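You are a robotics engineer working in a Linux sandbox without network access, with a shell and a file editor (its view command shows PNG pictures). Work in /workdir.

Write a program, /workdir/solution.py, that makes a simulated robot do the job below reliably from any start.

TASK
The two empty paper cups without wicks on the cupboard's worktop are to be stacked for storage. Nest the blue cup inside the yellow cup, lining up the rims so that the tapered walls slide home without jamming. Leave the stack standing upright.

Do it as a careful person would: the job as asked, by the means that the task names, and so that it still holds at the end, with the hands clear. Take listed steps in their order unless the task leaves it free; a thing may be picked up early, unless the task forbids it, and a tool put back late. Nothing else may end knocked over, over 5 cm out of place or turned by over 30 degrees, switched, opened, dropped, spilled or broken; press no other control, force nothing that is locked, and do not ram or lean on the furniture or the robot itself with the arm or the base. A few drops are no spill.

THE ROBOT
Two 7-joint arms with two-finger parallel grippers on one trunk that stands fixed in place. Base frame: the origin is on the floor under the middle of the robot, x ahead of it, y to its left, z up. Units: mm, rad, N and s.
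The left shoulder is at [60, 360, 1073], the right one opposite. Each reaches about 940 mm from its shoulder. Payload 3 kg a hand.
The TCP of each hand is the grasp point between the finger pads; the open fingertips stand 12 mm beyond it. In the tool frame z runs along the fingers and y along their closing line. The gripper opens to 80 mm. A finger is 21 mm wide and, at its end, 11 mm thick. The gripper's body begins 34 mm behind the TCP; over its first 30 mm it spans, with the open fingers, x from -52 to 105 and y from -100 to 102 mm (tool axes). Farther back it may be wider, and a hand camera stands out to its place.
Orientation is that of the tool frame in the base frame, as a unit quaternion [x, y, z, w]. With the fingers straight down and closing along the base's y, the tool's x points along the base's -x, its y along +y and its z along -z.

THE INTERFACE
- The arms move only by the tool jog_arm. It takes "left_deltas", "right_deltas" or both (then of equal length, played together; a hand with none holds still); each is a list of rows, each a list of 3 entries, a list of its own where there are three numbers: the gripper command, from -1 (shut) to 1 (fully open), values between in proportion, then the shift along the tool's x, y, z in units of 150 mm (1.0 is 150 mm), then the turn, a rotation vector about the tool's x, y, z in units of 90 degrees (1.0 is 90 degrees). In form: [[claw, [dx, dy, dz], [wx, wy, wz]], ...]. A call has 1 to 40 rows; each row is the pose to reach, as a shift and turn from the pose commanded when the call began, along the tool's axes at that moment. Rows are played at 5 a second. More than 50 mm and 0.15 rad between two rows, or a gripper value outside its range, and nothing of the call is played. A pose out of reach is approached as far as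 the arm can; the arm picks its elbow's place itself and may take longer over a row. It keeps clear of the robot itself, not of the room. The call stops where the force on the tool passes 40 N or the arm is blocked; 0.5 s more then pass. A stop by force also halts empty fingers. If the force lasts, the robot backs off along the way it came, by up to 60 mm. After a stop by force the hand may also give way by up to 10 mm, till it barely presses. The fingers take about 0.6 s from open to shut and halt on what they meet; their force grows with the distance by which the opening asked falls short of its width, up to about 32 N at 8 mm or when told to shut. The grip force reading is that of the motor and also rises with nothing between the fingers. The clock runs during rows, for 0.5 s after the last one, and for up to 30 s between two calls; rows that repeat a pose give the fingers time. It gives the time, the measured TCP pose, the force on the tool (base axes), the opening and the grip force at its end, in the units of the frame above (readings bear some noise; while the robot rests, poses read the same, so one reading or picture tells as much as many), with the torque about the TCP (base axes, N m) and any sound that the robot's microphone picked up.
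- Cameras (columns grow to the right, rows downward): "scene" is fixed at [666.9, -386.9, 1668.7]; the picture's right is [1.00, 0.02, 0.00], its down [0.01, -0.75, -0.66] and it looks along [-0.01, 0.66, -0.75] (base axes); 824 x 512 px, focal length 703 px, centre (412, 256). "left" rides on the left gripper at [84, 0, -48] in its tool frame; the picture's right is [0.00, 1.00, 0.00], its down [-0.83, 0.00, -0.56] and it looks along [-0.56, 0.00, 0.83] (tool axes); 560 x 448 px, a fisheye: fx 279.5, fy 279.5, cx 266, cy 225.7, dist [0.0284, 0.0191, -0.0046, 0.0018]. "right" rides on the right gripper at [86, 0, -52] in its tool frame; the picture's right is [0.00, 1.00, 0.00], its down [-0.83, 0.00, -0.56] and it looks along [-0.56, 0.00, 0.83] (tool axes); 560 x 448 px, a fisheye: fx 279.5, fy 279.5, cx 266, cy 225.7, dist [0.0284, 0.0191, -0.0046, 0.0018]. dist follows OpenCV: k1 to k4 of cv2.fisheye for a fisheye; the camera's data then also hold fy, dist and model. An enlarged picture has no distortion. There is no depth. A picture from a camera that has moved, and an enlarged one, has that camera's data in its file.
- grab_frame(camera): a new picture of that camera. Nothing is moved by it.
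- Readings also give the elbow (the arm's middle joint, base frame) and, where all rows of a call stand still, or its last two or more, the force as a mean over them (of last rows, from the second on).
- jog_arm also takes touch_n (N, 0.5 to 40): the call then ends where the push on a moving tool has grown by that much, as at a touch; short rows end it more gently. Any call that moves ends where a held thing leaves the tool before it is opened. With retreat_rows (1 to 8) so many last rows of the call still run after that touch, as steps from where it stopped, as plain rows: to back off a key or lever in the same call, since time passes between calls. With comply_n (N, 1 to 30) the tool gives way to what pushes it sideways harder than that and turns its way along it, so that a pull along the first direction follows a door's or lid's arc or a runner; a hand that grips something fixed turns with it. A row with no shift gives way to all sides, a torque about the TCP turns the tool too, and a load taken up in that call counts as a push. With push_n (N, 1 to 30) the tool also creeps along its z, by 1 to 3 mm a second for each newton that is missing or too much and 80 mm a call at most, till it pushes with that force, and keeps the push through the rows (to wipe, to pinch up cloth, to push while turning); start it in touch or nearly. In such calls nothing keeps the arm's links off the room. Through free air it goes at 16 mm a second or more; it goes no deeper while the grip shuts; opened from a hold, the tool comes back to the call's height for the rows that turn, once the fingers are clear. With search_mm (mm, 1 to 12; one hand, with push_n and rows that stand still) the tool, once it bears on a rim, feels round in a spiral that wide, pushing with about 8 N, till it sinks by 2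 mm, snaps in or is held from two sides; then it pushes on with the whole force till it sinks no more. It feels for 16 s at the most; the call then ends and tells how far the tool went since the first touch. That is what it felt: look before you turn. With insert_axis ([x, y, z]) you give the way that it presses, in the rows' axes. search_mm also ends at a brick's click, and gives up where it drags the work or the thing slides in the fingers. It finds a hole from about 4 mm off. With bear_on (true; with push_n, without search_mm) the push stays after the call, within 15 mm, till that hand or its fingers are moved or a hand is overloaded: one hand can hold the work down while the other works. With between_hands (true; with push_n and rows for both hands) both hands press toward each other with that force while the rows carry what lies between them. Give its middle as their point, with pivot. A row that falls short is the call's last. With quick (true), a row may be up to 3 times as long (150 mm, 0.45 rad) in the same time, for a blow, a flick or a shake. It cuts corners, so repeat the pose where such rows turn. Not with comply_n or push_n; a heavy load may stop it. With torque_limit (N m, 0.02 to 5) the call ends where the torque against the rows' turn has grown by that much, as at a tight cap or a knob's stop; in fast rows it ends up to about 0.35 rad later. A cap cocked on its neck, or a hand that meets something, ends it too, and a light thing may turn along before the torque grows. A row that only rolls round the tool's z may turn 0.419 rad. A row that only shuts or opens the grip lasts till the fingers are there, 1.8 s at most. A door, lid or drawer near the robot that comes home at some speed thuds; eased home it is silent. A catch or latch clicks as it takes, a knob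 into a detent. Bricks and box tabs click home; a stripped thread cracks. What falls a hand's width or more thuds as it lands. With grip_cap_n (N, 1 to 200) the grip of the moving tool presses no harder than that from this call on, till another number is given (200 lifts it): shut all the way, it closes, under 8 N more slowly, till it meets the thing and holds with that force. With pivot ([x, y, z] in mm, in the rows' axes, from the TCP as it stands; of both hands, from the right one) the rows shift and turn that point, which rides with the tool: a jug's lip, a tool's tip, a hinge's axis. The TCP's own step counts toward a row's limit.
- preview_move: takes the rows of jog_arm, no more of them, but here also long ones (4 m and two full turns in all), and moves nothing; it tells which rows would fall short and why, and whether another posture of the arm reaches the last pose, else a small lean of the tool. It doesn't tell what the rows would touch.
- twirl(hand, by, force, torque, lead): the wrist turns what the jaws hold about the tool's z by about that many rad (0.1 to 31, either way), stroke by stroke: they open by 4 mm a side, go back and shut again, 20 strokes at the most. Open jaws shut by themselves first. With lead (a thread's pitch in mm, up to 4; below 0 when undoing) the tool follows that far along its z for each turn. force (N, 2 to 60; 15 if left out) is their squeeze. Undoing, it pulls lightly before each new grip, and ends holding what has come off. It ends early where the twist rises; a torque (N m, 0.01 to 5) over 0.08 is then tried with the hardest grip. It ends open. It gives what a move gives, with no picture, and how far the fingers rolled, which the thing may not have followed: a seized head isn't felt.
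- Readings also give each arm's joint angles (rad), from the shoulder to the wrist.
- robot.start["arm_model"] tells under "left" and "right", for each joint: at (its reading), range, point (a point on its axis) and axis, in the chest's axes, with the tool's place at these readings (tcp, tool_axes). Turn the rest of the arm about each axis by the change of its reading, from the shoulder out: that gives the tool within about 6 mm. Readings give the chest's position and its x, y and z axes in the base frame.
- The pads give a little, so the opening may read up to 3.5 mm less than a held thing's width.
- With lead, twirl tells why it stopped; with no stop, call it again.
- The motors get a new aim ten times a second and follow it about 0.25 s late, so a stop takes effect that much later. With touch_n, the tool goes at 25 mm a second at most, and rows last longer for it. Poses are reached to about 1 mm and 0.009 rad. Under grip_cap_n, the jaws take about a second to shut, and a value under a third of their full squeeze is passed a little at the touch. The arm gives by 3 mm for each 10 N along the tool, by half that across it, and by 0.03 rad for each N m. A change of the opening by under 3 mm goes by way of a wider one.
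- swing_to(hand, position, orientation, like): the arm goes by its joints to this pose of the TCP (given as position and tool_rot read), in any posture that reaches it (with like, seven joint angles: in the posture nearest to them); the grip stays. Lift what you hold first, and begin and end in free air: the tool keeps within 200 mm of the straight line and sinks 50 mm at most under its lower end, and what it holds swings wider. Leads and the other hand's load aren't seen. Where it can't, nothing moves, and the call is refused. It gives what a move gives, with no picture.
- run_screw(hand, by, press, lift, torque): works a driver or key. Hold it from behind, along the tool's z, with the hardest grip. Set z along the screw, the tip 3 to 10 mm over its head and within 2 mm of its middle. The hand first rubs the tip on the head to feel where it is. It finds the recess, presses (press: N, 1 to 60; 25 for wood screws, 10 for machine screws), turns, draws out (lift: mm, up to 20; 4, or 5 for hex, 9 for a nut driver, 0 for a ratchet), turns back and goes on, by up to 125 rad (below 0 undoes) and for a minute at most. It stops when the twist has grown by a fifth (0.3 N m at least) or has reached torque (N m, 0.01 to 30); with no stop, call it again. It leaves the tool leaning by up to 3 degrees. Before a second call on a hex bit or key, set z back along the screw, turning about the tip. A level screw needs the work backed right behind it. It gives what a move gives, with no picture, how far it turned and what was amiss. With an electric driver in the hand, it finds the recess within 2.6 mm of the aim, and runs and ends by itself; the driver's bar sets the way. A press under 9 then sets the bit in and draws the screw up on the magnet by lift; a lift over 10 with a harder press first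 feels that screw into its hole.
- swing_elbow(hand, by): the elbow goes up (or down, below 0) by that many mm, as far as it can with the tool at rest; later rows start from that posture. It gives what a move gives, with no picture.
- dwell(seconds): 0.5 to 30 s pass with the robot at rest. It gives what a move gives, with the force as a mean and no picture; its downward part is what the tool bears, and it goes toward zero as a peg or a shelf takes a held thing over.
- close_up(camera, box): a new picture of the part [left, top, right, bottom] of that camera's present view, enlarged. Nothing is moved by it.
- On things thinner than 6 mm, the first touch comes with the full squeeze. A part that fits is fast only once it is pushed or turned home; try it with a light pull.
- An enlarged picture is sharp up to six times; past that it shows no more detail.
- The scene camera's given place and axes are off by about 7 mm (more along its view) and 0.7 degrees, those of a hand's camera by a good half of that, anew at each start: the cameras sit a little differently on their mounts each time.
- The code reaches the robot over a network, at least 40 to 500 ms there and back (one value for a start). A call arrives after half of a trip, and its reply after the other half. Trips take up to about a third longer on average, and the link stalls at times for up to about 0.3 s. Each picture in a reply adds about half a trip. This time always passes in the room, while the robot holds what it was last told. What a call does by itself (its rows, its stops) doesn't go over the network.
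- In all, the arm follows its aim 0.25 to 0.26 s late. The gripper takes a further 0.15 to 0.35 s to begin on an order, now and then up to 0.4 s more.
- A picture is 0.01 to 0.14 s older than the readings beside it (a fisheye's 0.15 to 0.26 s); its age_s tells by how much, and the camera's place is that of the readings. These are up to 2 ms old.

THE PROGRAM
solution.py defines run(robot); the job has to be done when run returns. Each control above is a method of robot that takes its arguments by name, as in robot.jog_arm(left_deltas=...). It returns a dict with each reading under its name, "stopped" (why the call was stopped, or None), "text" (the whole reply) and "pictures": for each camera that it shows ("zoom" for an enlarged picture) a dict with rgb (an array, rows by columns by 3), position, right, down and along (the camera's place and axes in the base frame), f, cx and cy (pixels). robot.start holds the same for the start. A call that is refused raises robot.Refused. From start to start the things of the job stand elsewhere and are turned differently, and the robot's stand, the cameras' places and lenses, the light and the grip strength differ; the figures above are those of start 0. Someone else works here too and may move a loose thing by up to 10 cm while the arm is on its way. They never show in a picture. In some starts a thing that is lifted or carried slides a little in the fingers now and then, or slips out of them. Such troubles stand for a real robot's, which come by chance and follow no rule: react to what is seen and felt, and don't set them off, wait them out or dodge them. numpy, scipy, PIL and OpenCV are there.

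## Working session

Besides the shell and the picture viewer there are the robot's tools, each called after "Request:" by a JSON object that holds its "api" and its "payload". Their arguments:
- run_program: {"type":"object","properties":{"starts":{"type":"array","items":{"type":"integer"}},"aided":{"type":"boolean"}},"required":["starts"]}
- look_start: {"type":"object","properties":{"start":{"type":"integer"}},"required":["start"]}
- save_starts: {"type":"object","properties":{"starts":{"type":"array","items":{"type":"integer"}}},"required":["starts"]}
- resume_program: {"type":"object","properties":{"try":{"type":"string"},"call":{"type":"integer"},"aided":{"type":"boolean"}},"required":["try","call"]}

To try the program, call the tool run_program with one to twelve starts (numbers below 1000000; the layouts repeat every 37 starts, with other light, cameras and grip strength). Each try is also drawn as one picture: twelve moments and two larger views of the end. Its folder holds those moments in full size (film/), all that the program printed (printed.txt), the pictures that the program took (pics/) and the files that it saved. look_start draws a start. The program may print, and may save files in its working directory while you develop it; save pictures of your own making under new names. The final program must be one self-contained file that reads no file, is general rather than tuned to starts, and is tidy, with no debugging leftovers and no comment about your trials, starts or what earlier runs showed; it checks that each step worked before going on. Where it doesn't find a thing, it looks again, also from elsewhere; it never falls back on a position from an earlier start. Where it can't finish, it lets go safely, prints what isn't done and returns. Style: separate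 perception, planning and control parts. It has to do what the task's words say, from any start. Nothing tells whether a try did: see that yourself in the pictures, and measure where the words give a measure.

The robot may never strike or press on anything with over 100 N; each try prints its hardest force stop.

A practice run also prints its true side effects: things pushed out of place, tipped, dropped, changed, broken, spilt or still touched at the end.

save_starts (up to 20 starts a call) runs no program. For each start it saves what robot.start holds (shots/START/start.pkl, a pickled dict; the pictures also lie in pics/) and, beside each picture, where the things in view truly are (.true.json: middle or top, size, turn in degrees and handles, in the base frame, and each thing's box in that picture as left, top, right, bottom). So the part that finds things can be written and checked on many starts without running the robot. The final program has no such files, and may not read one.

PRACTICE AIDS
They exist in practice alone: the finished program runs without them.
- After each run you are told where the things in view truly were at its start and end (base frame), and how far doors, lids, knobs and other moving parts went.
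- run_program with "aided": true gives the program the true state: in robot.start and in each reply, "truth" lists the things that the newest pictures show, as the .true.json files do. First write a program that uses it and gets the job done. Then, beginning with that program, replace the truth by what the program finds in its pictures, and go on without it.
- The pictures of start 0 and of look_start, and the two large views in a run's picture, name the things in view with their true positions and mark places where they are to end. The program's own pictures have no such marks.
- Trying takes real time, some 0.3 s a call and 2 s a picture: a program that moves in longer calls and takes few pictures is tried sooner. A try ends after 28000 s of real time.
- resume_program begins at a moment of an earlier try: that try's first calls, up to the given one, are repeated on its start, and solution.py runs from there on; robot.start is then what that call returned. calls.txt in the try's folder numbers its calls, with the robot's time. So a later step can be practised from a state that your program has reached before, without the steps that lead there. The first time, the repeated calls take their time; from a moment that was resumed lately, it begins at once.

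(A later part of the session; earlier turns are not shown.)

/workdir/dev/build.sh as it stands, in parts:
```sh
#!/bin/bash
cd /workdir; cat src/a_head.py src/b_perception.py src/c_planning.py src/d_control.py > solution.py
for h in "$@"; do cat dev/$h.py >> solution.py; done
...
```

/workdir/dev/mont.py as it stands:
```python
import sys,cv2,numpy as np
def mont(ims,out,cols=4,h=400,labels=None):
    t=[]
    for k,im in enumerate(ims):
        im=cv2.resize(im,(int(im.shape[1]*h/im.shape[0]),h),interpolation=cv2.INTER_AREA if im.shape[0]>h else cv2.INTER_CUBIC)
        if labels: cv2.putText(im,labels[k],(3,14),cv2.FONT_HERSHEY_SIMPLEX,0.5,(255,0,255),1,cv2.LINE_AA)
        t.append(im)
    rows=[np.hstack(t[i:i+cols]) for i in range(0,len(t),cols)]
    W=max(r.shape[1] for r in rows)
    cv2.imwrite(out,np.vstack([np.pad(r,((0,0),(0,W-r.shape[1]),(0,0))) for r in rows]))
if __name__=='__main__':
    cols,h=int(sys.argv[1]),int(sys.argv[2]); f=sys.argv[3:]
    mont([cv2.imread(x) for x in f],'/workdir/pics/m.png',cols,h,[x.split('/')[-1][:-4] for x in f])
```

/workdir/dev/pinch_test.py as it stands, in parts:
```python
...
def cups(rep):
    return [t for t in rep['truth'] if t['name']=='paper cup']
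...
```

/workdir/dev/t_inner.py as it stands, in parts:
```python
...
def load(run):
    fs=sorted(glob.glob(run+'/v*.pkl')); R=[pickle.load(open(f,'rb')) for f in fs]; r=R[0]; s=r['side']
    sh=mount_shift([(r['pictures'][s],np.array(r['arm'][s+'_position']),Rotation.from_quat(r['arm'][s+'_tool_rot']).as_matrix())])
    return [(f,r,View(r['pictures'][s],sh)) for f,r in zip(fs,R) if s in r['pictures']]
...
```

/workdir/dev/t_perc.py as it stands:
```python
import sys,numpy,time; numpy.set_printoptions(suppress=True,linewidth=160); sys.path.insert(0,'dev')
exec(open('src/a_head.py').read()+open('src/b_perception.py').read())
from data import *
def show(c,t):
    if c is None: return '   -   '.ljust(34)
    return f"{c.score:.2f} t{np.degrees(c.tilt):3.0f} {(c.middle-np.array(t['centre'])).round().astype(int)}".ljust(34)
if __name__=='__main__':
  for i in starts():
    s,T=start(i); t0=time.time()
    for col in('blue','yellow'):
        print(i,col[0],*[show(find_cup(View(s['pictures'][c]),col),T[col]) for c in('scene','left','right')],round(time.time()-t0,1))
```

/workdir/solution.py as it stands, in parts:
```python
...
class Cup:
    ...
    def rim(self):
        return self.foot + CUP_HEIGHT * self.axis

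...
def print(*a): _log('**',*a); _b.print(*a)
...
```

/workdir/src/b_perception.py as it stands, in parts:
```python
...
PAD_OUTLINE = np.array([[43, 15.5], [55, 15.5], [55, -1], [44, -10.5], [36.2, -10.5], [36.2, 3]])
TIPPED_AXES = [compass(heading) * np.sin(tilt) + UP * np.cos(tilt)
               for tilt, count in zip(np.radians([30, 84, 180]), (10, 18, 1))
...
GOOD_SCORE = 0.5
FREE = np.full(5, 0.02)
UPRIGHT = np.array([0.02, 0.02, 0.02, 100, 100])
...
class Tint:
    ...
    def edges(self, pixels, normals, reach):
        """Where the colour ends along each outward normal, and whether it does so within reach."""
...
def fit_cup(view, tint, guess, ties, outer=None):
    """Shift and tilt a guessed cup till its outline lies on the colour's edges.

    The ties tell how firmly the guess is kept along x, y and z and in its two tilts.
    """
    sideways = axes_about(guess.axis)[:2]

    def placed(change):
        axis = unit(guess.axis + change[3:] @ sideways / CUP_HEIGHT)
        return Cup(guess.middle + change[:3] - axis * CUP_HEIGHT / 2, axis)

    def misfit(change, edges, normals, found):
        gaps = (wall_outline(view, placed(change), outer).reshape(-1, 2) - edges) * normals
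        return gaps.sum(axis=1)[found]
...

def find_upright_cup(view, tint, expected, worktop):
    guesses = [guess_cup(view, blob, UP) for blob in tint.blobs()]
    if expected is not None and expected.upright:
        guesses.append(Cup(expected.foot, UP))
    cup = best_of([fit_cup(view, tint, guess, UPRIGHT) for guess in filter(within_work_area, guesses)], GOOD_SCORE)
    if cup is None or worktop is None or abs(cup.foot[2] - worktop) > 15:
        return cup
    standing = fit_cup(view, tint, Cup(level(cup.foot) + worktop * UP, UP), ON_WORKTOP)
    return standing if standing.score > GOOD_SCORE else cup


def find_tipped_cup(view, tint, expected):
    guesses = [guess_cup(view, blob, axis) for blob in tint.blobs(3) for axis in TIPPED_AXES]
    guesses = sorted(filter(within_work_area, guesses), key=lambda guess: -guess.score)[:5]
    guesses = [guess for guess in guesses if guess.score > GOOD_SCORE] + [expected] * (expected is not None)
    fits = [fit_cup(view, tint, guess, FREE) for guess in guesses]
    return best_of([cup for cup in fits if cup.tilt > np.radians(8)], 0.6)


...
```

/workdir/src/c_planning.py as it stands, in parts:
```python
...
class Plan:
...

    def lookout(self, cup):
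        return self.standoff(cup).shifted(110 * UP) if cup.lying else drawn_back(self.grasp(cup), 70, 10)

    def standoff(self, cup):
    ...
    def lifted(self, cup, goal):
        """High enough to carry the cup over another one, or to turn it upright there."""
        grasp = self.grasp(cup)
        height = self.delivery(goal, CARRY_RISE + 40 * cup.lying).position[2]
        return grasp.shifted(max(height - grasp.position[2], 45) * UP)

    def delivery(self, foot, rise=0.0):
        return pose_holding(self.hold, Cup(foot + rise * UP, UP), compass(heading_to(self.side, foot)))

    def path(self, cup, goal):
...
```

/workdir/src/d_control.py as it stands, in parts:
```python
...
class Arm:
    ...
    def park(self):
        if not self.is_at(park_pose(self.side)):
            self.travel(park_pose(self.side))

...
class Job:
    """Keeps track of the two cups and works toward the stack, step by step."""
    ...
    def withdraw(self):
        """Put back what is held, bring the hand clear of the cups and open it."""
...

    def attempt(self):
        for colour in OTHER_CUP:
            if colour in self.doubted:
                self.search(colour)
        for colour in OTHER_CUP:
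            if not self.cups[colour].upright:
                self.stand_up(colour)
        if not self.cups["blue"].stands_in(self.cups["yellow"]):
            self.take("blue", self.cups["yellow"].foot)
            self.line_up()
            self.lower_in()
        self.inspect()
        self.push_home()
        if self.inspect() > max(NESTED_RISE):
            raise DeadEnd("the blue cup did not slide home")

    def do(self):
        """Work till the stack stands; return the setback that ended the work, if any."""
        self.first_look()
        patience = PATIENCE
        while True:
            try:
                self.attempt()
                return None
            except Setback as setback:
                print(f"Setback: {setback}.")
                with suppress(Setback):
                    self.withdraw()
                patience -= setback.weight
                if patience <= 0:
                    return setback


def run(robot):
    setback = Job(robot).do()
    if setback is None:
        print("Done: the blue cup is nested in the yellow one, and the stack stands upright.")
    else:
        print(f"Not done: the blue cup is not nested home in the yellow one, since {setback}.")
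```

Request:
{"api": "run_program", "payload": {"starts": [49,52,54,55,56,78,80,85], "aided": true}}

```text
start 49: the program ran to its end; ended at 75 s after 51 calls; force stops 0; side effects: none; picture: runs/029_start49/film.png
truly, at the start (base frame, mm): paper cup middle [439.0, -346.0, 950.0], turned -170.0 degrees; spare cup top [514.0, -542.0, 915.0], turned -34.0 degrees; paper cup middle [514.0, -542.0, 950.0], turned -34.0 degrees
truly, at the end (base frame, mm): paper cup middle [519.0, -544.0, 978.0], turned 169.0 degrees; spare cup top [519.0, -544.0, 915.0], turned -33.0 degrees; paper cup middle [519.0, -544.0, 950.0], turned -33.0 degrees; box lid middle [659.0, -744.0, 982.0], turned -134.0 degrees; gift box middle [659.0, -744.0, 946.0], turned -134.0 degrees; index card middle [694.0, -298.0, 911.0], turned -136.0 degrees; box lid middle [800.0, -602.0, 982.0], turned -131.0 degrees; gift box middle [800.0, -602.0, 946.0], turned -131.0 degrees
Done: the blue cup is nested in the yellow one, and the stack stands upright.

start 52: the program ran to its end; ended at 77 s after 54 calls; force stops 0; side effects: none; picture: runs/029_start52/film.png
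truly, at the start (base frame, mm): paper cup middle [614.0, -96.0, 950.0], turned -61.0 degrees; spare cup top [725.0, -156.0, 915.0], turned -20.0 degrees; index card middle [613.0, 230.0, 911.0], turned -91.0 degrees; paper cup middle [725.0, -156.0, 950.0], turned -20.0 degrees; index card middle [613.0, 400.0, 911.0], turned -93.0 degrees; box lid middle [903.0, 90.0, 982.0], turned -86.0 degrees
truly, at the end (base frame, mm): paper cup middle [725.0, -158.0, 977.0], turned -69.0 degrees; spare cup top [725.0, -158.0, 915.0], turned -24.0 degrees; paper cup middle [725.0, -158.0, 950.0], turned -24.0 degrees; box lid middle [903.0, -110.0, 982.0], turned -89.0 degrees; gift box middle [903.0, -110.0, 946.0], turned -89.0 degrees; box lid middle [903.0, 90.0, 982.0], turned -86.0 degrees; gift box middle [903.0, 90.0, 946.0], turned -86.0 degrees; index card middle [613.0, 400.0, 911.0], turned -93.0 degrees; index card middle [613.0, 230.0, 911.0], turned -91.0 degrees
Done: the blue cup is nested in the yellow one, and the stack stands upright.

start 54: the program ran to its end; ended at 85 s after 47 calls; force stops 0; side effects: none; picture: runs/029_start54/film.png
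truly, at the start (base frame, mm): paper cup middle [710.0, 121.0, 950.0], turned -14.0 degrees; spare cup top [689.0, -187.0, 915.0], turned -88.0 degrees; paper cup middle [689.0, -187.0, 950.0], turned -88.0 degrees; index card middle [660.0, 317.0, 911.0], turned -91.0 degrees
truly, at the end (base frame, mm): paper cup middle [691.0, -187.0, 981.0], turned -35.0 degrees; spare cup top [691.0, -187.0, 915.0], turned -84.0 degrees; paper cup middle [691.0, -187.0, 950.0], turned -84.0 degrees; box lid middle [950.0, -23.0, 982.0], turned -89.0 degrees; gift box middle [950.0, -23.0, 946.0], turned -89.0 degrees
truly, parts that move: dial turns from 0 (shut) to 355 (open) degrees: 0 at the start, 0 to 0 on the way, 0 at the end
Done: the blue cup is nested in the yellow one, and the stack stands upright.

start 55: the program ran to its end; ended at 71 s after 54 calls; force stops 0; side effects: none; picture: runs/029_start55/film.png
truly, at the start (base frame, mm): paper cup middle [826.0, 201.0, 950.0], turned 179.0 degrees; spare cup top [641.0, 100.0, 915.0], turned 92.0 degrees; index card middle [710.0, 295.0, 911.0], turned -91.0 degrees; index card middle [710.0, 465.0, 911.0], turned -92.0 degrees; paper cup middle [641.0, 100.0, 950.0], turned 92.0 degrees
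truly, at the end (base frame, mm): paper cup middle [642.0, 99.0, 981.0], turned 167.0 degrees; spare cup top [642.0, 99.0, 915.0], turned 93.0 degrees; paper cup middle [642.0, 99.0, 950.0], turned 93.0 degrees; index card middle [710.0, 295.0, 911.0], turned -91.0 degrees; index card middle [710.0, 465.0, 911.0], turned -92.0 degrees; ink pad middle [900.0, 330.0, 917.0], turned -90.0 degrees; box lid middle [1000.0, 155.0, 982.0], turned -86.0 degrees; gift box middle [1000.0, 155.0, 946.0], turned -86.0 degrees
truly, parts that move: dial turns from 0 (shut) to 355 (open) degrees: 0 at the start, 0 to 0 on the way, 0 at the end
Done: the blue cup is nested in the yellow one, and the stack stands upright.

start 56: the program ran to its end; ended at 83 s after 51 calls; force stops 0; side effects: none; picture: runs/029_start56/film.png
truly, at the start (base frame, mm): paper cup middle [712.0, -323.0, 950.0], turned -174.0 degrees; spare cup top [539.0, -461.0, 915.0], turned -18.0 degrees; paper cup middle [539.0, -461.0, 950.0], turned -18.0 degrees; box lid middle [562.0, -647.0, 982.0], turned -134.0 degrees; box lid middle [704.0, -506.0, 982.0], turned -131.0 degrees; gift box middle [562.0, -647.0, 946.0], turned -134.0 degrees; index card middle [598.0, -202.0, 911.0], turned -136.0 degrees; gift box middle [704.0, -506.0, 946.0], turned -131.0 degrees
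truly, at the end (base frame, mm): paper cup middle [539.0, -462.0, 975.0], turned 167.0 degrees; spare cup top [539.0, -462.0, 915.0], turned -13.0 degrees; paper cup middle [539.0, -462.0, 950.0], turned -13.0 degrees; box lid middle [562.0, -647.0, 982.0], turned -134.0 degrees; gift box middle [562.0, -647.0, 946.0], turned -134.0 degrees; box lid middle [704.0, -506.0, 982.0], turned -131.0 degrees; gift box middle [704.0, -506.0, 946.0], turned -131.0 degrees; index card middle [598.0, -202.0, 911.0], turned -136.0 degrees
truly, parts that move: dial turns from 0 (shut) to 355 (open) degrees: 0 at the start, 0 to 0 on the way, 0 at the end
Setback: the blue cup is not where it was seen.
Done: the blue cup is nested in the yellow one, and the stack stands upright.

start 78: the program ran to its end; ended at 68 s after 47 calls; force stops 0; side effects: none; picture: runs/029_start78/film.png
truly, at the start (base frame, mm): paper cup middle [871.0, 167.0, 950.0], turned 51.0 degrees; spare cup top [589.0, -171.0, 915.0], turned 36.0 degrees; paper cup middle [589.0, -171.0, 950.0], turned 36.0 degrees; index card middle [697.0, 180.0, 911.0], turned -91.0 degrees; index card middle [697.0, 350.0, 911.0], turned -93.0 degrees; ink pad middle [850.0, 280.0, 917.0], turned -90.0 degrees; rubber stamp middle [850.0, 400.0, 942.0], turned -90.0 degrees; seedless watermelon candle middle [690.0, 580.0, 947.0], turned 180.0 degrees
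truly, at the end (base frame, mm): paper cup middle [590.0, -171.0, 978.0], turned 34.0 degrees; spare cup top [590.0, -171.0, 915.0], turned 34.0 degrees; paper cup middle [590.0, -171.0, 950.0], turned 34.0 degrees; index card middle [697.0, 180.0, 911.0], turned -91.0 degrees
truly, parts that move: dial turns from 0 (shut) to 355 (open) degrees: 0 at the start, 0 to 0 on the way, 0 at the end
Done: the blue cup is nested in the yellow one, and the stack stands upright.

start 80: the program ran to its end; ended at 81 s after 54 calls; force stops 0; side effects: none; picture: runs/029_start80/film.png
truly, at the start (base frame, mm): paper cup middle [752.0, 121.0, 950.0], turned 2.0 degrees; spare cup top [766.0, 31.0, 915.0], turned -9.0 degrees; index card middle [619.0, 350.0, 911.0], turned -92.0 degrees; index card middle [619.0, 180.0, 911.0], turned -91.0 degrees; seedless watermelon candle middle [690.0, 580.0, 947.0], turned -180.0 degrees; rubber stamp middle [850.0, 400.0, 942.0], turned -90.0 degrees; ink pad middle [850.0, 280.0, 917.0], turned -90.0 degrees; seedless watermelon candle middle [690.0, 700.0, 947.0], turned -180.0 degrees
truly, at the end (base frame, mm): paper cup middle [766.0, 30.0, 980.0], turned -5.0 degrees; spare cup top [766.0, 30.0, 915.0], turned -8.0 degrees; paper cup middle [766.0, 30.0, 950.0], turned -8.0 degrees; index card middle [619.0, 180.0, 911.0], turned -91.0 degrees; box lid middle [909.0, 40.0, 982.0], turned -86.0 degrees; gift box middle [909.0, 40.0, 946.0], turned -86.0 degrees; ink pad middle [850.0, 280.0, 917.0], turned -90.0 degrees; box lid middle [909.0, -160.0, 982.0], turned -89.0 degrees; gift box middle [909.0, -160.0, 946.0], turned -89.0 degrees; index card middle [619.0, 350.0, 911.0],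 turned -92.0 degrees; rubber stamp middle [850.0, 400.0, 942.0], turned -90.0 degrees; dial middle [1030.0, 300.0, 958.0], turned to 0.0 degrees (shut 0.0, open 355.0); kitchen timer middle [1030.0, 300.0, 927.0], turned -90.0 degrees
truly, parts that move: dial turns from 0 (shut) to 355 (open) degrees: 0 at the start, 0 to 0 on the way, 0 at the end
Done: the blue cup is nested in the yellow one, and the stack stands upright.

start 85: the program ran to its end; ended at 64 s after 47 calls; force stops 0; side effects: none; picture: runs/029_start85/film.png
truly, at the start (base frame, mm): paper cup middle [813.0, -153.0, 950.0], turned 124.0 degrees; spare cup top [805.0, -38.0, 915.0], turned -17.0 degrees; index card middle [660.0, 122.0, 911.0], turned -91.0 degrees; index card middle [660.0, 292.0, 911.0], turned -93.0 degrees; ink pad middle [850.0, 280.0, 917.0], turned -90.0 degrees; paper cup middle [805.0, -38.0, 950.0], turned -17.0 degrees; rubber stamp middle [850.0, 400.0, 942.0], turned -90.0 degrees; box lid middle [950.0, -18.0, 982.0], turned -86.0 degrees
truly, at the end (base frame, mm): paper cup middle [805.0, -38.0, 982.0], turned 130.0 degrees; spare cup top [805.0, -38.0, 915.0], turned -21.0 degrees; paper cup middle [805.0, -38.0, 950.0], turned -21.0 degrees; box lid middle [950.0, -18.0, 982.0], turned -86.0 degrees; index card middle [660.0, 122.0, 911.0], turned -91.0 degrees; gift box middle [950.0, -18.0, 946.0], turned -86.0 degrees; box lid middle [950.0, -218.0, 982.0], turned -89.0 degrees; gift box middle [950.0, -218.0, 946.0], turned -89.0 degrees; index card middle [660.0, 292.0, 911.0], turned -93.0 degrees; ink pad middle [850.0, 280.0, 917.0], turned -90.0 degrees
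truly, parts that move: dial turns from 0 (shut) to 355 (open) degrees: 0 at the start, 0 to 0 on the way, 0 at the end
Done: the blue cup is nested in the yellow one, and the stack stands upright.
```

```bash
cd /workdir; python3 - <<'E'
import re
def sub(path, old, new):
    s=open(path).read(); assert s.count(old)==1,(path,old,s.count(old)); open(path,'w').write(s.replace(old,new))
b='src/b_perception.py'
sub(b,'''TIPPED_AXES = [''','''# First guesses for the axis of a cup that is tilted, lies on its side or stands on its rim.
TIPPED_AXES = [''')
sub(b,'''FREE = np.full(5, 0.02)''','''# Ties: how firmly a fit keeps its guess along x, y and z and in its two tilts.
FREE = np.full(5, 0.02)''')
sub(b,'''    """Shift and tilt a guessed cup till its outline lies on the colour's edges.

    The ties tell how firmly the guess is kept along x, y and z and in its two tilts.
    """
''','''    """Shift and tilt a guessed cup, against its ties, till its outline lies on the colour's edges."""
''')
sub(b,'''    guesses = [guess for guess in guesses if guess.score > GOOD_SCORE] + [expected] * (expected is not None)
''','''    guesses = [guess for guess in guesses if guess.score > GOOD_SCORE]
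    if expected is not None:
        guesses.append(expected)
''')
sub(b,'''def find_upright_cup(view, tint, expected, worktop):
''','''def find_upright_cup(view, tint, expected, worktop):
    """The best fit of a standing cup, set on the worktop if it is near that height, or None."""
''')
sub(b,'''def find_tipped_cup(view, tint, expected):
''','''def find_tipped_cup(view, tint, expected):
    """The best fit of a cup that does not stand straight, or None."""
''')
c='src/c_planning.py'
sub(c,'''CARRY_RISE + 40 * cup.lying)''','''CARRY_RISE + (40 if cup.lying else 0))''')
sub(c,'''    def lookout(self, cup):
''','''    def lookout(self, cup):
        """A pose short of the grasp from which the hand camera sees the whole cup."""
''')
sub(c,'''    def delivery(self, foot, rise=0.0):
''','''    def delivery(self, foot, rise=0.0):
        """The pose at which the held cup is upright, its foot by some rise over a place."""
''')
d='src/d_control.py'
sub(d,'''    def do(self):
''','''    def stand_back(self):
        """Bring the working hand well away from the cups."""
        if self.arm is not None:
            with suppress(Setback):
                self.withdraw()
                self.arm.park()

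    def do(self):
''')
sub(d,'''    setback = Job(robot).do()
''','''    job = Job(robot)
    setback = job.do()
    job.stand_back()
''')
sub(d,'''    def attempt(self):
''','''    def attempt(self):
        """Do what remains to be done, going by where the cups are seen."""
''')
E
dev/build.sh; python3 -m pyflakes solution.py 2>&1 | head; awk '{ if (length($0)>120) print FILENAME": "FNR }' solution.py; python3 - <<'E'
import ast,re,collections
s=open('/workdir/solution.py').read(); t=ast.parse(s)
names=set()
for n in ast.walk(t):
    if isinstance(n,(ast.FunctionDef,ast.ClassDef)): names.add(n.name)
    if isinstance(n,ast.Name) and isinstance(n.ctx,ast.Store): names.add(n.id)
    if isinstance(n,ast.Attribute) and isinstance(n.ctx,ast.Store): names.add(n.attr)
print([n for n in names if len(re.findall(r'\b'+n+r'\b',s))<2])
E
wc -l solution.py; grep -n -i "truth\|open(\|pickle" solution.py
```

```text
python3.13: No module named pyflakes
['run']
1037 solution.py
```

Request:
{"api": "run_program", "payload": {"starts": [86,93,75,81]}}

```text
start 86: the program ran to its end; ended at 74 s after 57 calls; force stops 0; side effects: none; picture: runs/030_start86/film.png
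truly, at the start (base frame, mm): paper cup middle [439.0, -346.0, 950.0], turned -170.0 degrees; spare cup top [514.0, -542.0, 915.0], turned -34.0 degrees; paper cup middle [514.0, -542.0, 950.0], turned -34.0 degrees
truly, at the end (base frame, mm): paper cup middle [516.0, -544.0, 978.0], turned 169.0 degrees; spare cup top [516.0, -544.0, 915.0], turned -33.0 degrees; paper cup middle [516.0, -544.0, 950.0], turned -33.0 degrees
Done: the blue cup is nested in the yellow one, and the stack stands upright.

start 93: the program ran to its end; ended at 82 s after 56 calls; force stops 0; side effects: none; picture: runs/030_start93/film.png
truly, at the start (base frame, mm): paper cup middle [712.0, -323.0, 950.0], turned -174.0 degrees; spare cup top [539.0, -461.0, 915.0], turned -18.0 degrees; paper cup middle [539.0, -461.0, 950.0], turned -18.0 degrees; box lid middle [562.0, -647.0, 982.0], turned -134.0 degrees; gift box middle [562.0, -647.0, 946.0], turned -134.0 degrees; box lid middle [704.0, -506.0, 982.0], turned -131.0 degrees; gift box middle [704.0, -506.0, 946.0], turned -131.0 degrees
truly, at the end (base frame, mm): paper cup middle [542.0, -461.0, 980.0], turned 172.0 degrees; spare cup top [542.0, -461.0, 915.0], turned -18.0 degrees; paper cup middle [542.0, -461.0, 950.0], turned -18.0 degrees; box lid middle [562.0, -647.0, 982.0], turned -134.0 degrees
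truly, parts that move: dial turns from 0 (shut) to 355 (open) degrees: 0 at the start, 0 to 0 on the way, 0 at the end
Done: the blue cup is nested in the yellow one, and the stack stands upright.

start 75: the program ran to its end; ended at 117 s after 76 calls; force stops 0; side effects: none; picture: runs/030_start75/film.png
truly, at the start (base frame, mm): paper cup middle [747.0, 161.0, 950.0], turned 99.0 degrees; spare cup top [631.0, -202.0, 915.0], turned -50.0 degrees; paper cup middle [631.0, -202.0, 950.0], turned -50.0 degrees; index card middle [661.0, 180.0, 911.0], turned -91.0 degrees; index card middle [661.0, 350.0, 911.0], turned -92.0 degrees; box lid middle [951.0, -160.0, 982.0], turned -89.0 degrees; gift box middle [951.0, -160.0, 946.0], turned -89.0 degrees
truly, at the end (base frame, mm): paper cup middle [631.0, -204.0, 978.0], turned 61.0 degrees; spare cup top [631.0, -204.0, 915.0], turned -52.0 degrees
truly, parts that move: dial turns from 0 (shut) to 355 (open) degrees: 0 at the start, 0 to 0 on the way, 0 at the end
Setback: the cup slipped out of the fingers.
Done: the blue cup is nested in the yellow one, and the stack stands upright.

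start 81: the program ran to its end; ended at 81 s after 53 calls; force stops 0; side effects: none; picture: runs/030_start81/film.png
truly, at the start (base frame, mm): paper cup middle [801.0, 216.0, 950.0], turned -134.0 degrees; spare cup top [777.0, 34.0, 915.0], turned 56.0 degrees; paper cup middle [777.0, 34.0, 950.0], turned 56.0 degrees; box lid middle [950.0, -28.0, 982.0], turned -89.0 degrees; index card middle [660.0, 312.0, 911.0], turned -91.0 degrees; index card middle [660.0, 482.0, 911.0], turned -93.0 degrees; gift box middle [950.0, -28.0, 946.0], turned -89.0 degrees
truly, at the end (base frame, mm): paper cup middle [776.0, 33.0, 977.0], turned -148.0 degrees; spare cup top [776.0, 33.0, 915.0], turned 54.0 degrees
truly, parts that move: dial turns from 0 (shut) to 355 (open) degrees: 0 at the start, 0 to 0 on the way, 0 at the end
Done: the blue cup is nested in the yellow one, and the stack stands upright.
```

View /workdir/runs/030_start75/film.png

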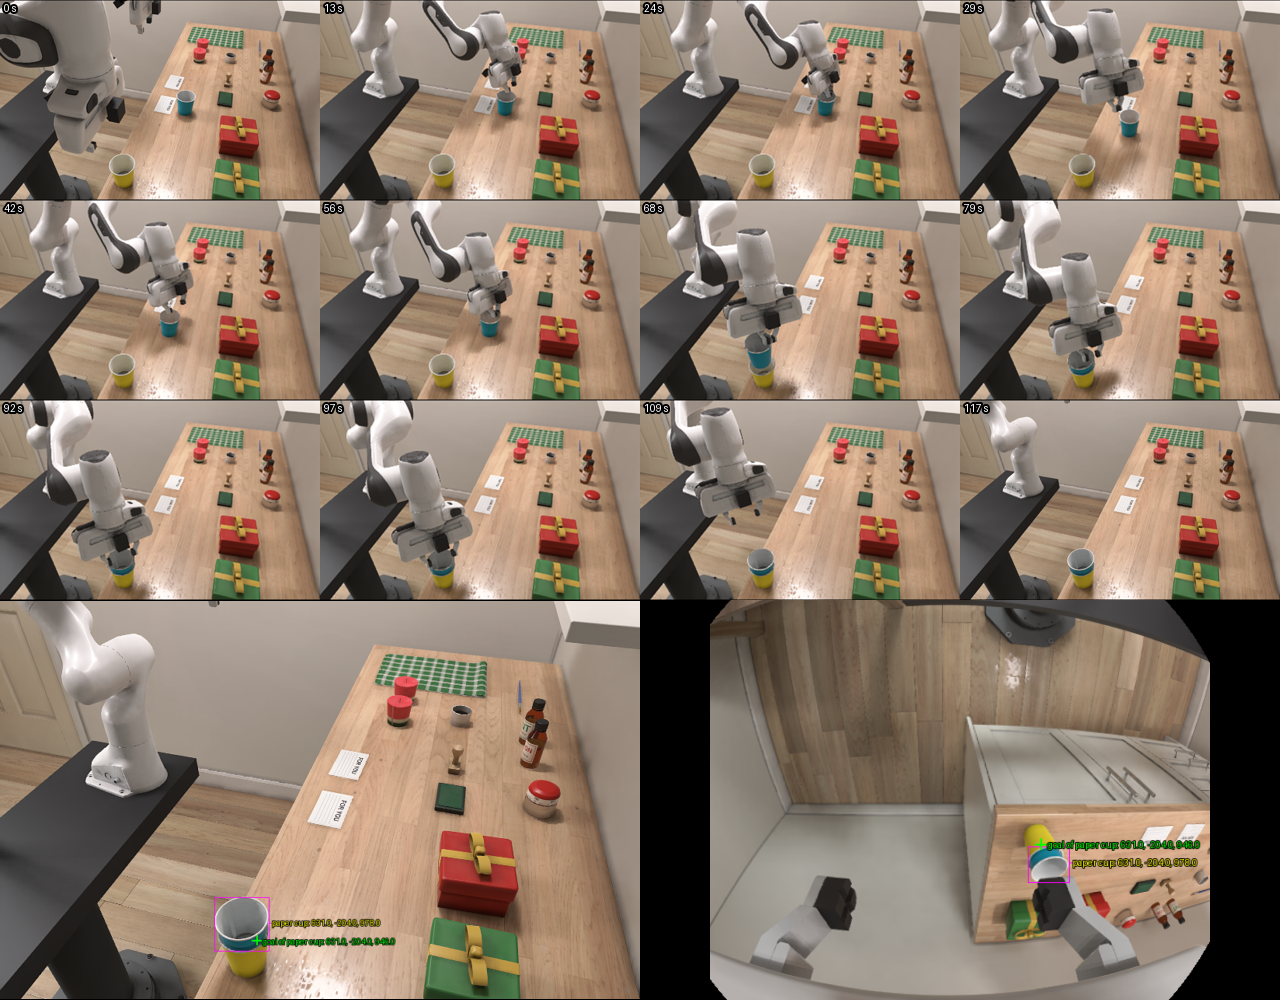

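```bash
cd /workdir; ls start0/pics shots | head -40; python3 - <<'E'
import json,glob
for f in sorted(glob.glob('shots/1/pics/*scene*.true.json'))+sorted(glob.glob('start0/pics/*scene*.json')):
    d=json.load(open(f)); print(f)
    if isinstance(d,dict): d=d.get('things',d)
    if isinstance(d,list):
        for t in d:
            if 'cup' in json.dumps(t): print('  ',t)
    else: print(d)
E
```

```text
shots:
0
1
10
11
12
13
14
15
16
17
18
19
2
3
4
5
6
7
8
9

start0/pics:
000_left.json
000_left.png
000_right.json
000_right.png
000_scene.json
000_scene.png
shots/1/pics/000_scene.true.json
   {'name': 'paper cup', 'centre': [747.0, 161.0, 950.0], 'size': [72.0, 72.0, 81.0], 'yaw': 99.0, 'tilt': 0, 'foot_top_z': [910.0, 991.0], 'box': [527, 249, 576, 313]}
   {'name': 'spare cup', 'top': [631.0, -202.0, 915.0], 'size': [38.0, 38.0], 'yaw': -50.0}
   {'name': 'paper cup', 'centre': [631.0, -202.0, 950.0], 'size': [72.0, 72.0, 81.0], 'yaw': -50.0, 'tilt': 0, 'foot_top_z': [910.0, 991.0], 'box': [353, 389, 417, 473]}
start0/pics/000_scene.json
{'position': [666.9, -386.9, 1668.7], 'right': [0.9999, 0.0167, 0.0], 'down': [0.0126, -0.7516, -0.6595], 'along': [-0.011, 0.6594, -0.7517], 'f': 703.4, 'cx': 412.0, 'cy': 256.0, 'age_s': 0.087}
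```

```bash
cd /workdir; ls -la dev; cat dev/press.py; ls runs | cut -d_ -f1 | uniq -c | tr '\n' ';'; ls runs/029_start54 runs/029_start54/pics
```

```text
total 132
drwxr-xr-x 2 agent agent 4096 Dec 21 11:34 .
drwxr-xr-x 9 agent agent 4096 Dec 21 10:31 ..
-rw-r--r-- 1 agent agent 5399 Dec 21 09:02 aided.py
-rw-r--r-- 1 agent agent 5668 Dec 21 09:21 aided2.py
-rw-r--r-- 1 agent agent 1434 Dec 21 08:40 base.py
-rwxr-xr-x 1 agent agent  227 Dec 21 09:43 build.sh
-rw-r--r-- 1 agent agent  911 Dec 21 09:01 cal.pkl
-rw-r--r-- 1 agent agent 2895 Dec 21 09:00 calib.py
-rw-r--r-- 1 agent agent  611 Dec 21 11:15 carry.py
-rw-r--r-- 1 agent agent  768 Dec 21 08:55 data.py
-rw-r--r-- 1 agent agent  687 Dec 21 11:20 drop.py
-rw-r--r-- 1 agent agent 2104 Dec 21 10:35 hooks.py
-rw-r--r-- 1 agent agent  744 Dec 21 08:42 mont.py
-rw-r--r-- 1 agent agent 1762 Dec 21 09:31 pads.py
-rw-r--r-- 1 agent agent 1359 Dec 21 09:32 pads2.py
-rw-r--r-- 1 agent agent 2893 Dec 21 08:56 perc0.py
-rw-r--r-- 1 agent agent 5059 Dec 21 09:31 pinch_test.py
-rw-r--r-- 1 agent agent 1271 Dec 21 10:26 press.py
-rw-r--r-- 1 agent agent  450 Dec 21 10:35 summ.py
-rw-r--r-- 1 agent agent 1225 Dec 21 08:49 t1.py
-rw-r--r-- 1 agent agent 1301 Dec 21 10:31 t_inner.py
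-rw-r--r-- 1 agent agent  814 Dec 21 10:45 t_lie.py
-rw-r--r-- 1 agent agent 1832 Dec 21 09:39 t_near.py
-rw-r--r-- 1 agent agent  616 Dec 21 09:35 t_perc.py
-rw-r--r-- 1 agent agent  781 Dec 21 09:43 t_plan.py
-rw-r--r-- 1 agent agent 1538 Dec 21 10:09 t_seam.py
-rw-r--r-- 1 agent agent 1216 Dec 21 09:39 t_show.py
-rw-r--r-- 1 agent agent  465 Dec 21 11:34 t_tip.py
-rw-r--r-- 1 agent agent  876 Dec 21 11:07 topple.py
-rw-r--r-- 1 agent agent 1017 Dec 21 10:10 twist.py

_att=Job.attempt
def _tr(s):
    r=s.robot.grab_frame(camera=s.arm.side)
    c=sorted([t for t in r['truth'] if t['name']=='paper cup'],key=lambda t:-t['centre'][2])
    return f"{c[0]['centre'][2]-c[1]['centre'][2]:.0f}/{(c[0]['yaw']-c[1]['yaw'])%22.5:.0f}@{c[1]['centre'][0]:.0f},{c[1]['centre'][1]:.0f},{c[1]['yaw']:.0f}" if len(c)==2 else '?'
def _att2(s):
    _att(s)
    a=s.arm; b=s.cups['blue']
    h=heading_to(a.side,b.foot)
    lean=np.arcsin(a.pose.axes[:,2]@compass(h))
    a.opening=61
    out=[round(np.degrees(lean)),_tr(s)]
    p=tool_pose(b.rim,h,lean); p=p.shifted(-p.axes@np.array([10.5*min(1,lean/0.1),0,12]))
    a.go(p.shifted(25*UP)); a.go(p.shifted(8*UP))
    a.feel(p.shifted(-8*UP),1.5,3)
    out.append(f"dz{(a.pose.position-p.position)[2]:.1f}")
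    for n in (12,20):
        q=a.pose
        offs=[a._offset(Pose(b.rim+turned(UP*t)@(q.position-b.rim),turned(UP*t)@q.axes)) for t in np.radians([0,0,0,0,3,6,9,12,9,6,3,0,-3,-6,-9,-12,-9,-6,-3,0,0,0])]
        a.reading=s.robot.jog_arm(**a._rows(offs),push_n=n,insert_axis=(-UP@q.axes).tolist())
        out.append(f"{n}:{_tr(s)} F{a._read('force')} {a.reading['stopped'] or ''}")
    a.go(a.pose.shifted(50*UP)); a.go(drawn_back(a.pose,15,60))
    print(*out,'end',_tr(s))
Job.attempt=_att2
      1 002;      1 003;      1 004;      6 005;     10 006;      1 007;      5 008;      1 009;      1 010;      1 011;      8 012;      3 013;      4 014;      4 015;      4 016;      8 017;      1 018;      6 019;      4 020;      8 021;      5 022;      4 023;      3 024;      4 025;      3 026;      6 027;      3 028;      8 029;      4 030;runs/029_start54:
calls.txt
film
film.png
log.txt
pics
printed.txt
solution.py
v01_approach.pkl
v02_approach.pkl
v03_straddle.pkl
v04_check_hold.pkl
v05_check_hold.pkl
v06_inspect.pkl
v07_inspect.pkl

runs/029_start54/pics:
000_left.json
000_left.png
000_right.json
000_right.png
000_scene.json
000_scene.png
008_right.json
008_right.png
011_right.json
011_right.png
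015_right.json
015_right.png
024_right.json
024_right.png
029_right.json
029_right.png
042_right.json
042_right.png
059_right.json
059_right.png
```

```bash
cd /workdir; for d in runs/029_* runs/028_* runs/022_* runs/021_*; do echo -n "$d: "; grep -h "  pic" $d/log.txt | tail -2 | python3 -c "
import sys,ast
o=[]
for l in sys.stdin:
    t=ast.literal_eval(l[l.index('['):]); t.sort(key=lambda c:-c[0][2])
    if len(t)==2: o.append((t[0][0][2]-t[1][0][2], round((t[0][2]-t[1][2]+11.25)%22.5-11.25,1)))
print(o)"; done
```

```text
runs/029_start49: [(29.0, 0.5), (28.0, -0.5)]
runs/029_start52: [(32.0, -4.0), (27.0, 0.0)]
runs/029_start54: [(34.0, 6.0), (31.0, 4.0)]
runs/029_start55: [(34.0, 7.5), (31.0, 6.5)]
runs/029_start56: [(32.0, 3.0), (25.0, 0.0)]
runs/029_start78: [(29.0, 0.0), (28.0, 0.0)]
runs/029_start80: [(33.0, 4.0), (30.0, 3.0)]
runs/029_start85: [(34.0, -9.5), (32.0, -6.5)]
runs/028_start82: [(34.0, 7.5), (32.0, 6.5)]
runs/028_start83: [(35.0, 10.0), (32.0, 10.0)]
runs/028_start87: [(33.0, 5.0), (24.0, 0.0)]
runs/022_start40: [(34.0, -7.5), (25.0, -0.5)]
runs/022_start41: [(35.0, -10.5), (33.0, -8.5)]
runs/022_start45: [(29.0, 0.5), (28.0, 0.5)]
runs/022_start48: [(29.0, -0.5), (28.0, 0.5)]
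runs/022_start53: [(35.0, -10.5), (32.0, -7.5)]
runs/021_start39: [(33.0, 5.0), (30.0, 3.0)]
runs/021_start40: [(34.0, 6.5), (32.0, 5.5)]
runs/021_start41: [(35.0, -8.5), (32.0, -5.5)]
runs/021_start43: [(31.0, 2.0), (26.0, 0.0)]
runs/021_start45: [(34.0, 7.5), (32.0, 6.5)]
runs/021_start48: [(35.0, 9.0), (33.0, 8.0)]
runs/021_start51: [(31.0, -2.5), (28.0, 0.5)]
runs/021_start53: [(34.0, 8.0), (32.0, 7.0)]
```

```bash
cd /workdir; cat dev/t_seam.py; echo ------; cat dev/twist.py; ls pics | head -50; for d in runs/01[0-9]_*; do echo "$d: $(head -c 300 $d/printed.txt | tr '\n' '|')"; done | tail -42
```

```text
import sys; sys.path.insert(0,'dev')
from t_perc import *
from mont import mont
def load(run):
    n=int(run.split('start')[1]); fs=sorted(glob.glob(run+'/v*.pkl')); R=[pickle.load(open(f,'rb')) for f in fs]; r=R[0]; s=r['side']
    sh=mount_shift([(r['pictures'][s],np.array(r['arm'][s+'_position']),Rotation.from_quat(r['arm'][s+'_tool_rot']).as_matrix())])
    return [(f,r,View(r['pictures'][s],sh)) for f,r in zip(fs,R) if s in r['pictures']]
def unwrap(v,c,yaw,inner):
    a=np.radians(yaw+np.arange(0,360,0.5)); z=np.arange(79,2,-0.5); A,Z=np.meshgrid(a,z); rad=FOOT_RADIUS+TAPER*Z-(0.5 if inner else 0)
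    n=np.stack([np.cos(A),np.sin(A),0*A],-1); P=c.foot+n*rad[...,None]+c.axis*Z[...,None]
    px=v.project(P).astype(np.float32); im=cv2.remap(v.rgb.astype(np.uint8),px[...,0],px[...,1],cv2.INTER_CUBIC)
    d=v.eye-P; face=((n-TAPER*UP)*d).sum(-1)>0
    if inner:
        t=(81-Z)/d[...,2]; q=P+d*t[...,None]-c.rim; ok=~face&(t>0)&(np.hypot(q[...,0],q[...,1])<34)
    else: ok=face
    return im*ok[...,None]
if __name__=='__main__':
  rows=[]
  for run in sorted(glob.glob('runs/015_start*')):
    L=load(run)
    for col,k in (('blue',1),('yellow',[i for i,x in enumerate(L) if 'check_hold' in x[0]][0])):
        f,r,v=L[k]; T=true_cups(r['truth']); c=find_cup(v,col)
        t=min([t for t in r['truth'] if t['name']=='paper cup'],key=lambda t:np.linalg.norm(t['centre']-c.middle))
        rows.append(np.hstack([unwrap(v,c,t['yaw'],False),unwrap(v,c,t['yaw'],True)])[...,::-1])
  cv2.imwrite('pics/m.png',np.vstack(rows))
------

def _seat(self):
    low, high = NESTED_RISE; arm=self.arm; foot=self.cups['yellow'].foot
    def pose(rise,turn): return pose_holding(self.plan.hold, Cup(foot+rise*UP,UP), compass(heading_to(arm.side,foot)+np.radians(turn)))
    def rise(): return (arm.pose.to_base(self.plan.hold).foot-foot)[2]
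    def rep(tag):
        arm.reading=self.robot.dwell(seconds=0.5)
        T=[t for t in self.robot.grab_frame(camera=arm.side)['truth'] if t['name']=='paper cup']
        _b.print(tag,'rise',round(rise(),1),'F',arm._read('force'),[(t['centre'][2],t['tilt']) for t in T],'rel',round((T[0]['yaw']-T[-1]['yaw'])%22.5,1))
    def path(L):
        arm.reading=self.robot.jog_arm(**arm._rows([arm._offset(pose(*p)) for p in L]))
    if arm.feel(pose(40,0),5,GUARD_FORCE): raise Setback('caught')
    rep('40')
    for r,a in ((37,14),(35,14),(34,14),(33,12),(32,10),(31,8),(30,6),(29,4)):
        path([(r,t*a) for t in (0,0.5,1,1,0.5,0,-0.5,-1,-1,-0.5,0)]); rep(r)
        if arm._read('force')[2]>7: break
Job.seat=_seat
m.png
m0.png
m1.png
m2.png
runs/010_start7: ramp 66.2 0.2 stopped in row 7 | 62.5/2.4 57.6/9.9 63.8/0.9 64.5/3.0 63.8/1.3  yaw -135.0|fine ramp 65.5 2.1 stopped in row 1 | 63.1/0.0 60.6/20.0 63.4/0.0 63.3/3.8 64.2/3.4  yaw -135.0|ramp 66.7 0.0 stopped in row 7 | 62.9/0.4 63.9/8.0 63.8/7.0 66.9/2.0 64.2/1.1  yaw -135.0|fine ramp 76.9 0.1 stopp
runs/011_start7: 63 14.3 63.3 0.7 stopped in row 1 (left hand): the held thing left the tool; the commanded pose is now the measured one|:72 :56 :55 :72 :79 :68 :72 :52 :70 :55 :55 :72 :55 :55 :55 :72 :66 :72 :55 :55|63.2/1.2 63.2/1.3 63.2/1.2  yaw -135.0|68 28.7 68.4 1.7 |67.8/0.1 68.1/0.7 68.1/0.9 68.1/1.0 68.1/1.
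runs/012_start37: grip None 64.1 4.4 [(62.4, 3.1), (61.9, 2.7), (62.1, 3.0)]|lift None 62.1 3.0 1 [ 1. -0.  8.]|over None 62.0 2.2 0 [0. 0. 6.]|end [ 0.  0. 32.]|
runs/012_start38: grip None 64.3 3.3 [(64.1, 2.5), (64.1, 2.5), (64.1, 1.8)]|lift None 64.0 1.6 1 [ 0. -1.  6.]|over None 64.0 2.4 1 [ 0. -2.  6.]|end [ 0.  0. 32.]|
runs/012_start40: grip None 67.8 7.5 [(66.7, 0.9), (65.6, 7.2), (64.6, 1.5)]|lift None 64.7 1.8 0 [-0. -0.  5.]|over None 64.7 1.5 0 [ 0. -0.  5.]|end [ 0.  0. 33.]|
runs/012_start42: grip None 66.8 4.5 [(65.8, 8.1), (65.6, 8.7), (63.1, 2.7)]|lift stopped in row 5 (left hand): the held thing left the tool; the commanded pose is now the measured one 60.4 0.0 0 [  2.   0. -58.]|over None 60.4 0.0 0 [111. 197. -98.]|LOST {'name': 'paper cup', 'centre': [740.0, 123.0, 950.0], 'size':
runs/012_start44: moved at near 7.8 [-94. -10.   0.]|grip None 65.7 6.2 [(65.2, 1.5), (65.2, 1.0), (65.2, 1.2)]|lift None 65.2 1.5 1 [1. 0. 6.]|over None 65.2 1.2 0 [ 1. -0.  6.]|end [ 0.  0. 28.]|
runs/012_start47: grip None 67.0 0.5 [(65.7, 1.4), (61.8, 13.2), (60.3, 2.0)]|lift stopped in row 1 (right hand): the held thing left the tool; the commanded pose is now the measured one 60.3 2.4 0 [-1.  0.  7.]|over None 59.9 1.6 0 [-0.  0.  7.]|end [ 0.  0. 28.]|
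runs/012_start50: grip None 67.2 0.7 [(66.4, 0.7), (61.9, 0.3), (60.8, 3.5)]|lift None 60.7 3.0 0 [-1. -0.  6.]|over None 60.7 3.9 0 [-1. -1.  6.]|end [ 0.  0. 31.]|
runs/012_start7: grip None 63.5 3.4 [(61.9, 8.7), (60.6, 6.0), (63.2, 0.9)]|lift None 62.8 2.1 0 [-0.  0.  3.]|over None 62.8 2.2 0 [-0.  0.  4.]|end [ 0.  0. 28.]|
runs/013_start42: grip 0.0 None 4.5/8.2 4.5/8.1 4.5/8.1 4.5/8.1|lift None 4.5/8.1 4.5/8.5 0 [-11. -31.   6.]|grip 29.999999999999996 None 6.5/9.2 6.5/9.7 6.5/9.8 6.5/9.5|lift stopped in row 8 (left hand): the held thing left the tool; the commanded pose is now the measured one 0.1/0.0 0.1/0.0 0 [ -8. -16. -94.]|
runs/013_start47: grip 0.0 None 4.8/7.5 4.8/7.8 4.8/7.2 4.8/7.4|lift None 4.8/7.4 4.8/7.2 0 [ 2. 32.  6.]|grip 29.999999999999996 None 6.0/9.9 6.0/9.9 6.0/10.1 6.0/10.7|lift None 6.0/9.7 6.0/10.1 1 [ 3. 32.  7.]|
runs/013_start7: grip 20.0 None 5.4/10.3 5.4/10.0 5.4/9.5 5.4/9.6|lift None 5.4/7.5 5.4/7.2 2 [ -5. -31.   6.]|grip 29.999999999999996 None 6.2/9.4 6.2/10.0 6.2/9.7 6.2/10.0|lift None 6.2/9.7 6.2/9.2 0 [ -6. -30.   5.]|
runs/014_start0: Setback: the blue cup is not in the fingers.|Setback: the blue cup is not in the fingers.|Setback: the blue cup is not in the fingers.|Setback: the blue cup is not in the fingers.|Setback: the blue cup is not in the fingers.|Setback: the blue cup is not in the fingers.|Setback: the blue cup is not i
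runs/014_start10: Done: the blue cup is nested in the yellow one.|
runs/014_start2: Setback: the blue cup is not in the fingers.|Setback: the blue cup is not in the fingers.|Setback: the blue cup is not in the fingers.|Setback: the blue cup is not in the fingers.|Setback: the blue cup is not in the fingers.|Setback: the blue cup is not in the fingers.|Setback: the blue cup is not i
runs/014_start5: Setback: the cup slipped out of the fingers.|Setback: the blue cup is not in the fingers.|Setback: the blue cup is not in the fingers.|Setback: the blue cup is not in the fingers.|Setback: the blue cup is not in the fingers.|Setback: the blue cup is not in the fingers.|Setback: the blue cup is not i
runs/015_start0: turn 0.0 False rise 34.5 F [-0.1, -0.6, 0.7] [(985.0, 0), (950.0, 0)] rel 9.5|  up [(990.0, 1), (955.0, 1)]|turn 7.5 False rise 34.4 F [0.3, -0.5, 0.3] [(985.0, 1), (951.0, 1)] rel 10.5|  up [(990.0, 0), (955.0, 0)]|turn 15.0 False rise 34.3 F [-0.6, 0.5, 0.0] [(985.0, 0), (950.0, 0)] rel 9.5|  up [
runs/015_start10: turn 0.0 False rise 28.8 F [0.5, 1.1, -0.4] [(979.0, 0), (951.0, 0)] rel 0.0|  up [(989.0, 1), (960.0, 1)]|turn 7.5 False rise 28.9 F [0.4, -0.4, 0.4] [(979.0, 0), (951.0, 0)] rel 0.0|  up [(990.0, 0), (961.0, 0)]|turn 15.0 False rise 28.8 F [-0.3, -0.4, -0.2] [(979.0, 0), (951.0, 0)] rel 0.0|  up [
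runs/015_start2: turn 0.0 False rise 33.6 F [0.1, 0.9, 0.8] [(985.0, 1), (951.0, 0)] rel 12.5|  up [(990.0, 1), (956.0, 1)]|turn 7.5 False rise 33.9 F [0.0, -0.3, 0.3] [(985.0, 1), (951.0, 1)] rel 12.5|  up [(990.0, 1), (956.0, 1)]|turn 15.0 False rise 33.9 F [0.6, -0.7, 0.2] [(985.0, 1), (951.0, 1)] rel 12.5|  up [
runs/015_start3: turn 0.0 False rise 33.6 F [0.2, -0.4, 0.5] [(984.0, 0), (950.0, 0)] rel 15.5|  up [(990.0, 0), (956.0, 0)]|turn 7.5 False rise 33.7 F [-0.6, 0.2, 0.5] [(984.0, 0), (950.0, 0)] rel 15.5|  up [(989.0, 1), (955.0, 1)]|turn 15.0 False rise 33.4 F [-0.3, 1.1, 1.5] [(984.0, 0), (951.0, 0)] rel 15.5|  up 
runs/016_start0: 40 rise 40.7 F [-0.4, 0.0, 0.4] [(991.0, 0), (950.0, 0)] rel 15.5|37 rise 36.9 F [0.6, -0.4, 0.5] [(987.0, 1), (950.0, 0)] rel 20.5|35 rise 34.7 F [0.6, 0.0, 0.3] [(985.0, 1), (950.0, 0)] rel 4.0|34 rise 34.0 F [0.1, -0.2, -0.8] [(985.0, 0), (951.0, 0)] rel 15.5|33 rise 33.3 F [-0.1, 0.0, 0.6] [(984
runs/016_start13: 40 rise 40.5 F [0.2, 0.5, -0.2] [(991.0, 0), (950.0, 0)] rel 22.0|37 rise 36.3 F [0.0, -0.7, -0.5] [(987.0, 0), (950.0, 0)] rel 2.5|35 rise 35.4 F [0.0, 0.9, -0.7] [(986.0, 0), (950.0, 0)] rel 2.5|34 rise 34.4 F [-0.4, 0.1, 0.5] [(985.0, 0), (950.0, 0)] rel 7.5|33 rise 33.2 F [-0.1, 0.4, 2.2] [(984.
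runs/016_start2: 40 rise 39.3 F [-0.2, 0.2, 0.0] [(991.0, 1), (950.0, 0)] rel 13.5|37 rise 38.1 F [0.1, -0.1, 0.1] [(989.0, 0), (950.0, 0)] rel 11.5|35 rise 34.3 F [0.7, 0.1, -0.1] [(985.0, 1), (950.0, 0)] rel 4.0|34 rise 34.3 F [0.3, 1.0, 0.3] [(985.0, 1), (950.0, 0)] rel 3.0|33 rise 32.2 F [-1.2, 0.7, -0.5] [(983.
runs/016_start3: 40 rise 39.8 F [0.1, 0.7, -0.2] [(990.0, 1), (950.0, 0)] rel 17.5|37 rise 38.0 F [0.1, -0.3, -0.7] [(988.0, 0), (950.0, 0)] rel 17.5|35 rise 35.0 F [0.0, -0.3, 0.6] [(985.0, 0), (951.0, 0)] rel 14.5|34 rise 34.5 F [-0.7, 0.2, 0.2] [(985.0, 0), (950.0, 0)] rel 14.5|33 rise 33.1 F [1.0, 0.1, 2.4] [(98
runs/017_start116: Done: the blue cup is nested in the yellow one.|
runs/017_start153: Done: the blue cup is nested in the yellow one.|
runs/017_start190: Done: the blue cup is nested in the yellow one.|
runs/017_start227: Done: the blue cup is nested in the yellow one.|
runs/017_start42: Done: the blue cup is nested in the yellow one.|
runs/017_start44: Done: the blue cup is nested in the yellow one.|
runs/017_start79: Done: the blue cup is nested in the yellow one.|
runs/017_start81: Done: the blue cup is nested in the yellow one.|
runs/018_start42: 3 [ 627.4  -78.3 1035.4] [0.0, -0.5, 3.2] [([628.0, -76.0, 983.0], 0), ([628.0, -76.0, 950.0], 0)]|6 [ 627.7  -78.7 1034.6] [0.3, 0.2, 6.0] [([628.0, -77.0, 983.0], 0), ([628.0, -77.0, 950.0], 0)]|10 [ 627.5  -78.8 1029.8] [-1.4, 0.1, 9.6] [([628.0, -77.0, 978.0], 0), ([628.0, -77.0, 950.0], 0)]|15 
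runs/019_start37: 35/171 6:34/171 10:33/171 14:32/171 18:32/171 22:30/172 28:30/172 end 31/172|Done: the blue cup is nested in the yellow one.|
runs/019_start38: far|Done: the blue cup is nested in the yellow one.|
runs/019_start40: 35/305 6:34/305 10:33/305 14:33/306 18:32/306 22:32/306 28:27/306 end 28/307|Done: the blue cup is nested in the yellow one.|
runs/019_start46: 35/31 6:33/30 10:33/30 14:32/30 18:32/30 22:28/29 28:29/28 end 29/27|Done: the blue cup is nested in the yellow one.|
runs/019_start47: 32/4 6:31/3 10:29/2 14:28/1 18:26/0 22:26/0 28:26/0 end 27/0|Done: the blue cup is nested in the yellow one.|
runs/019_start50: 34/209 6:32/208 10:32/207 14:31/207 18:31/207 22:30/206 28:27/205 end 28/204|Done: the blue cup is nested in the yellow one.|
```

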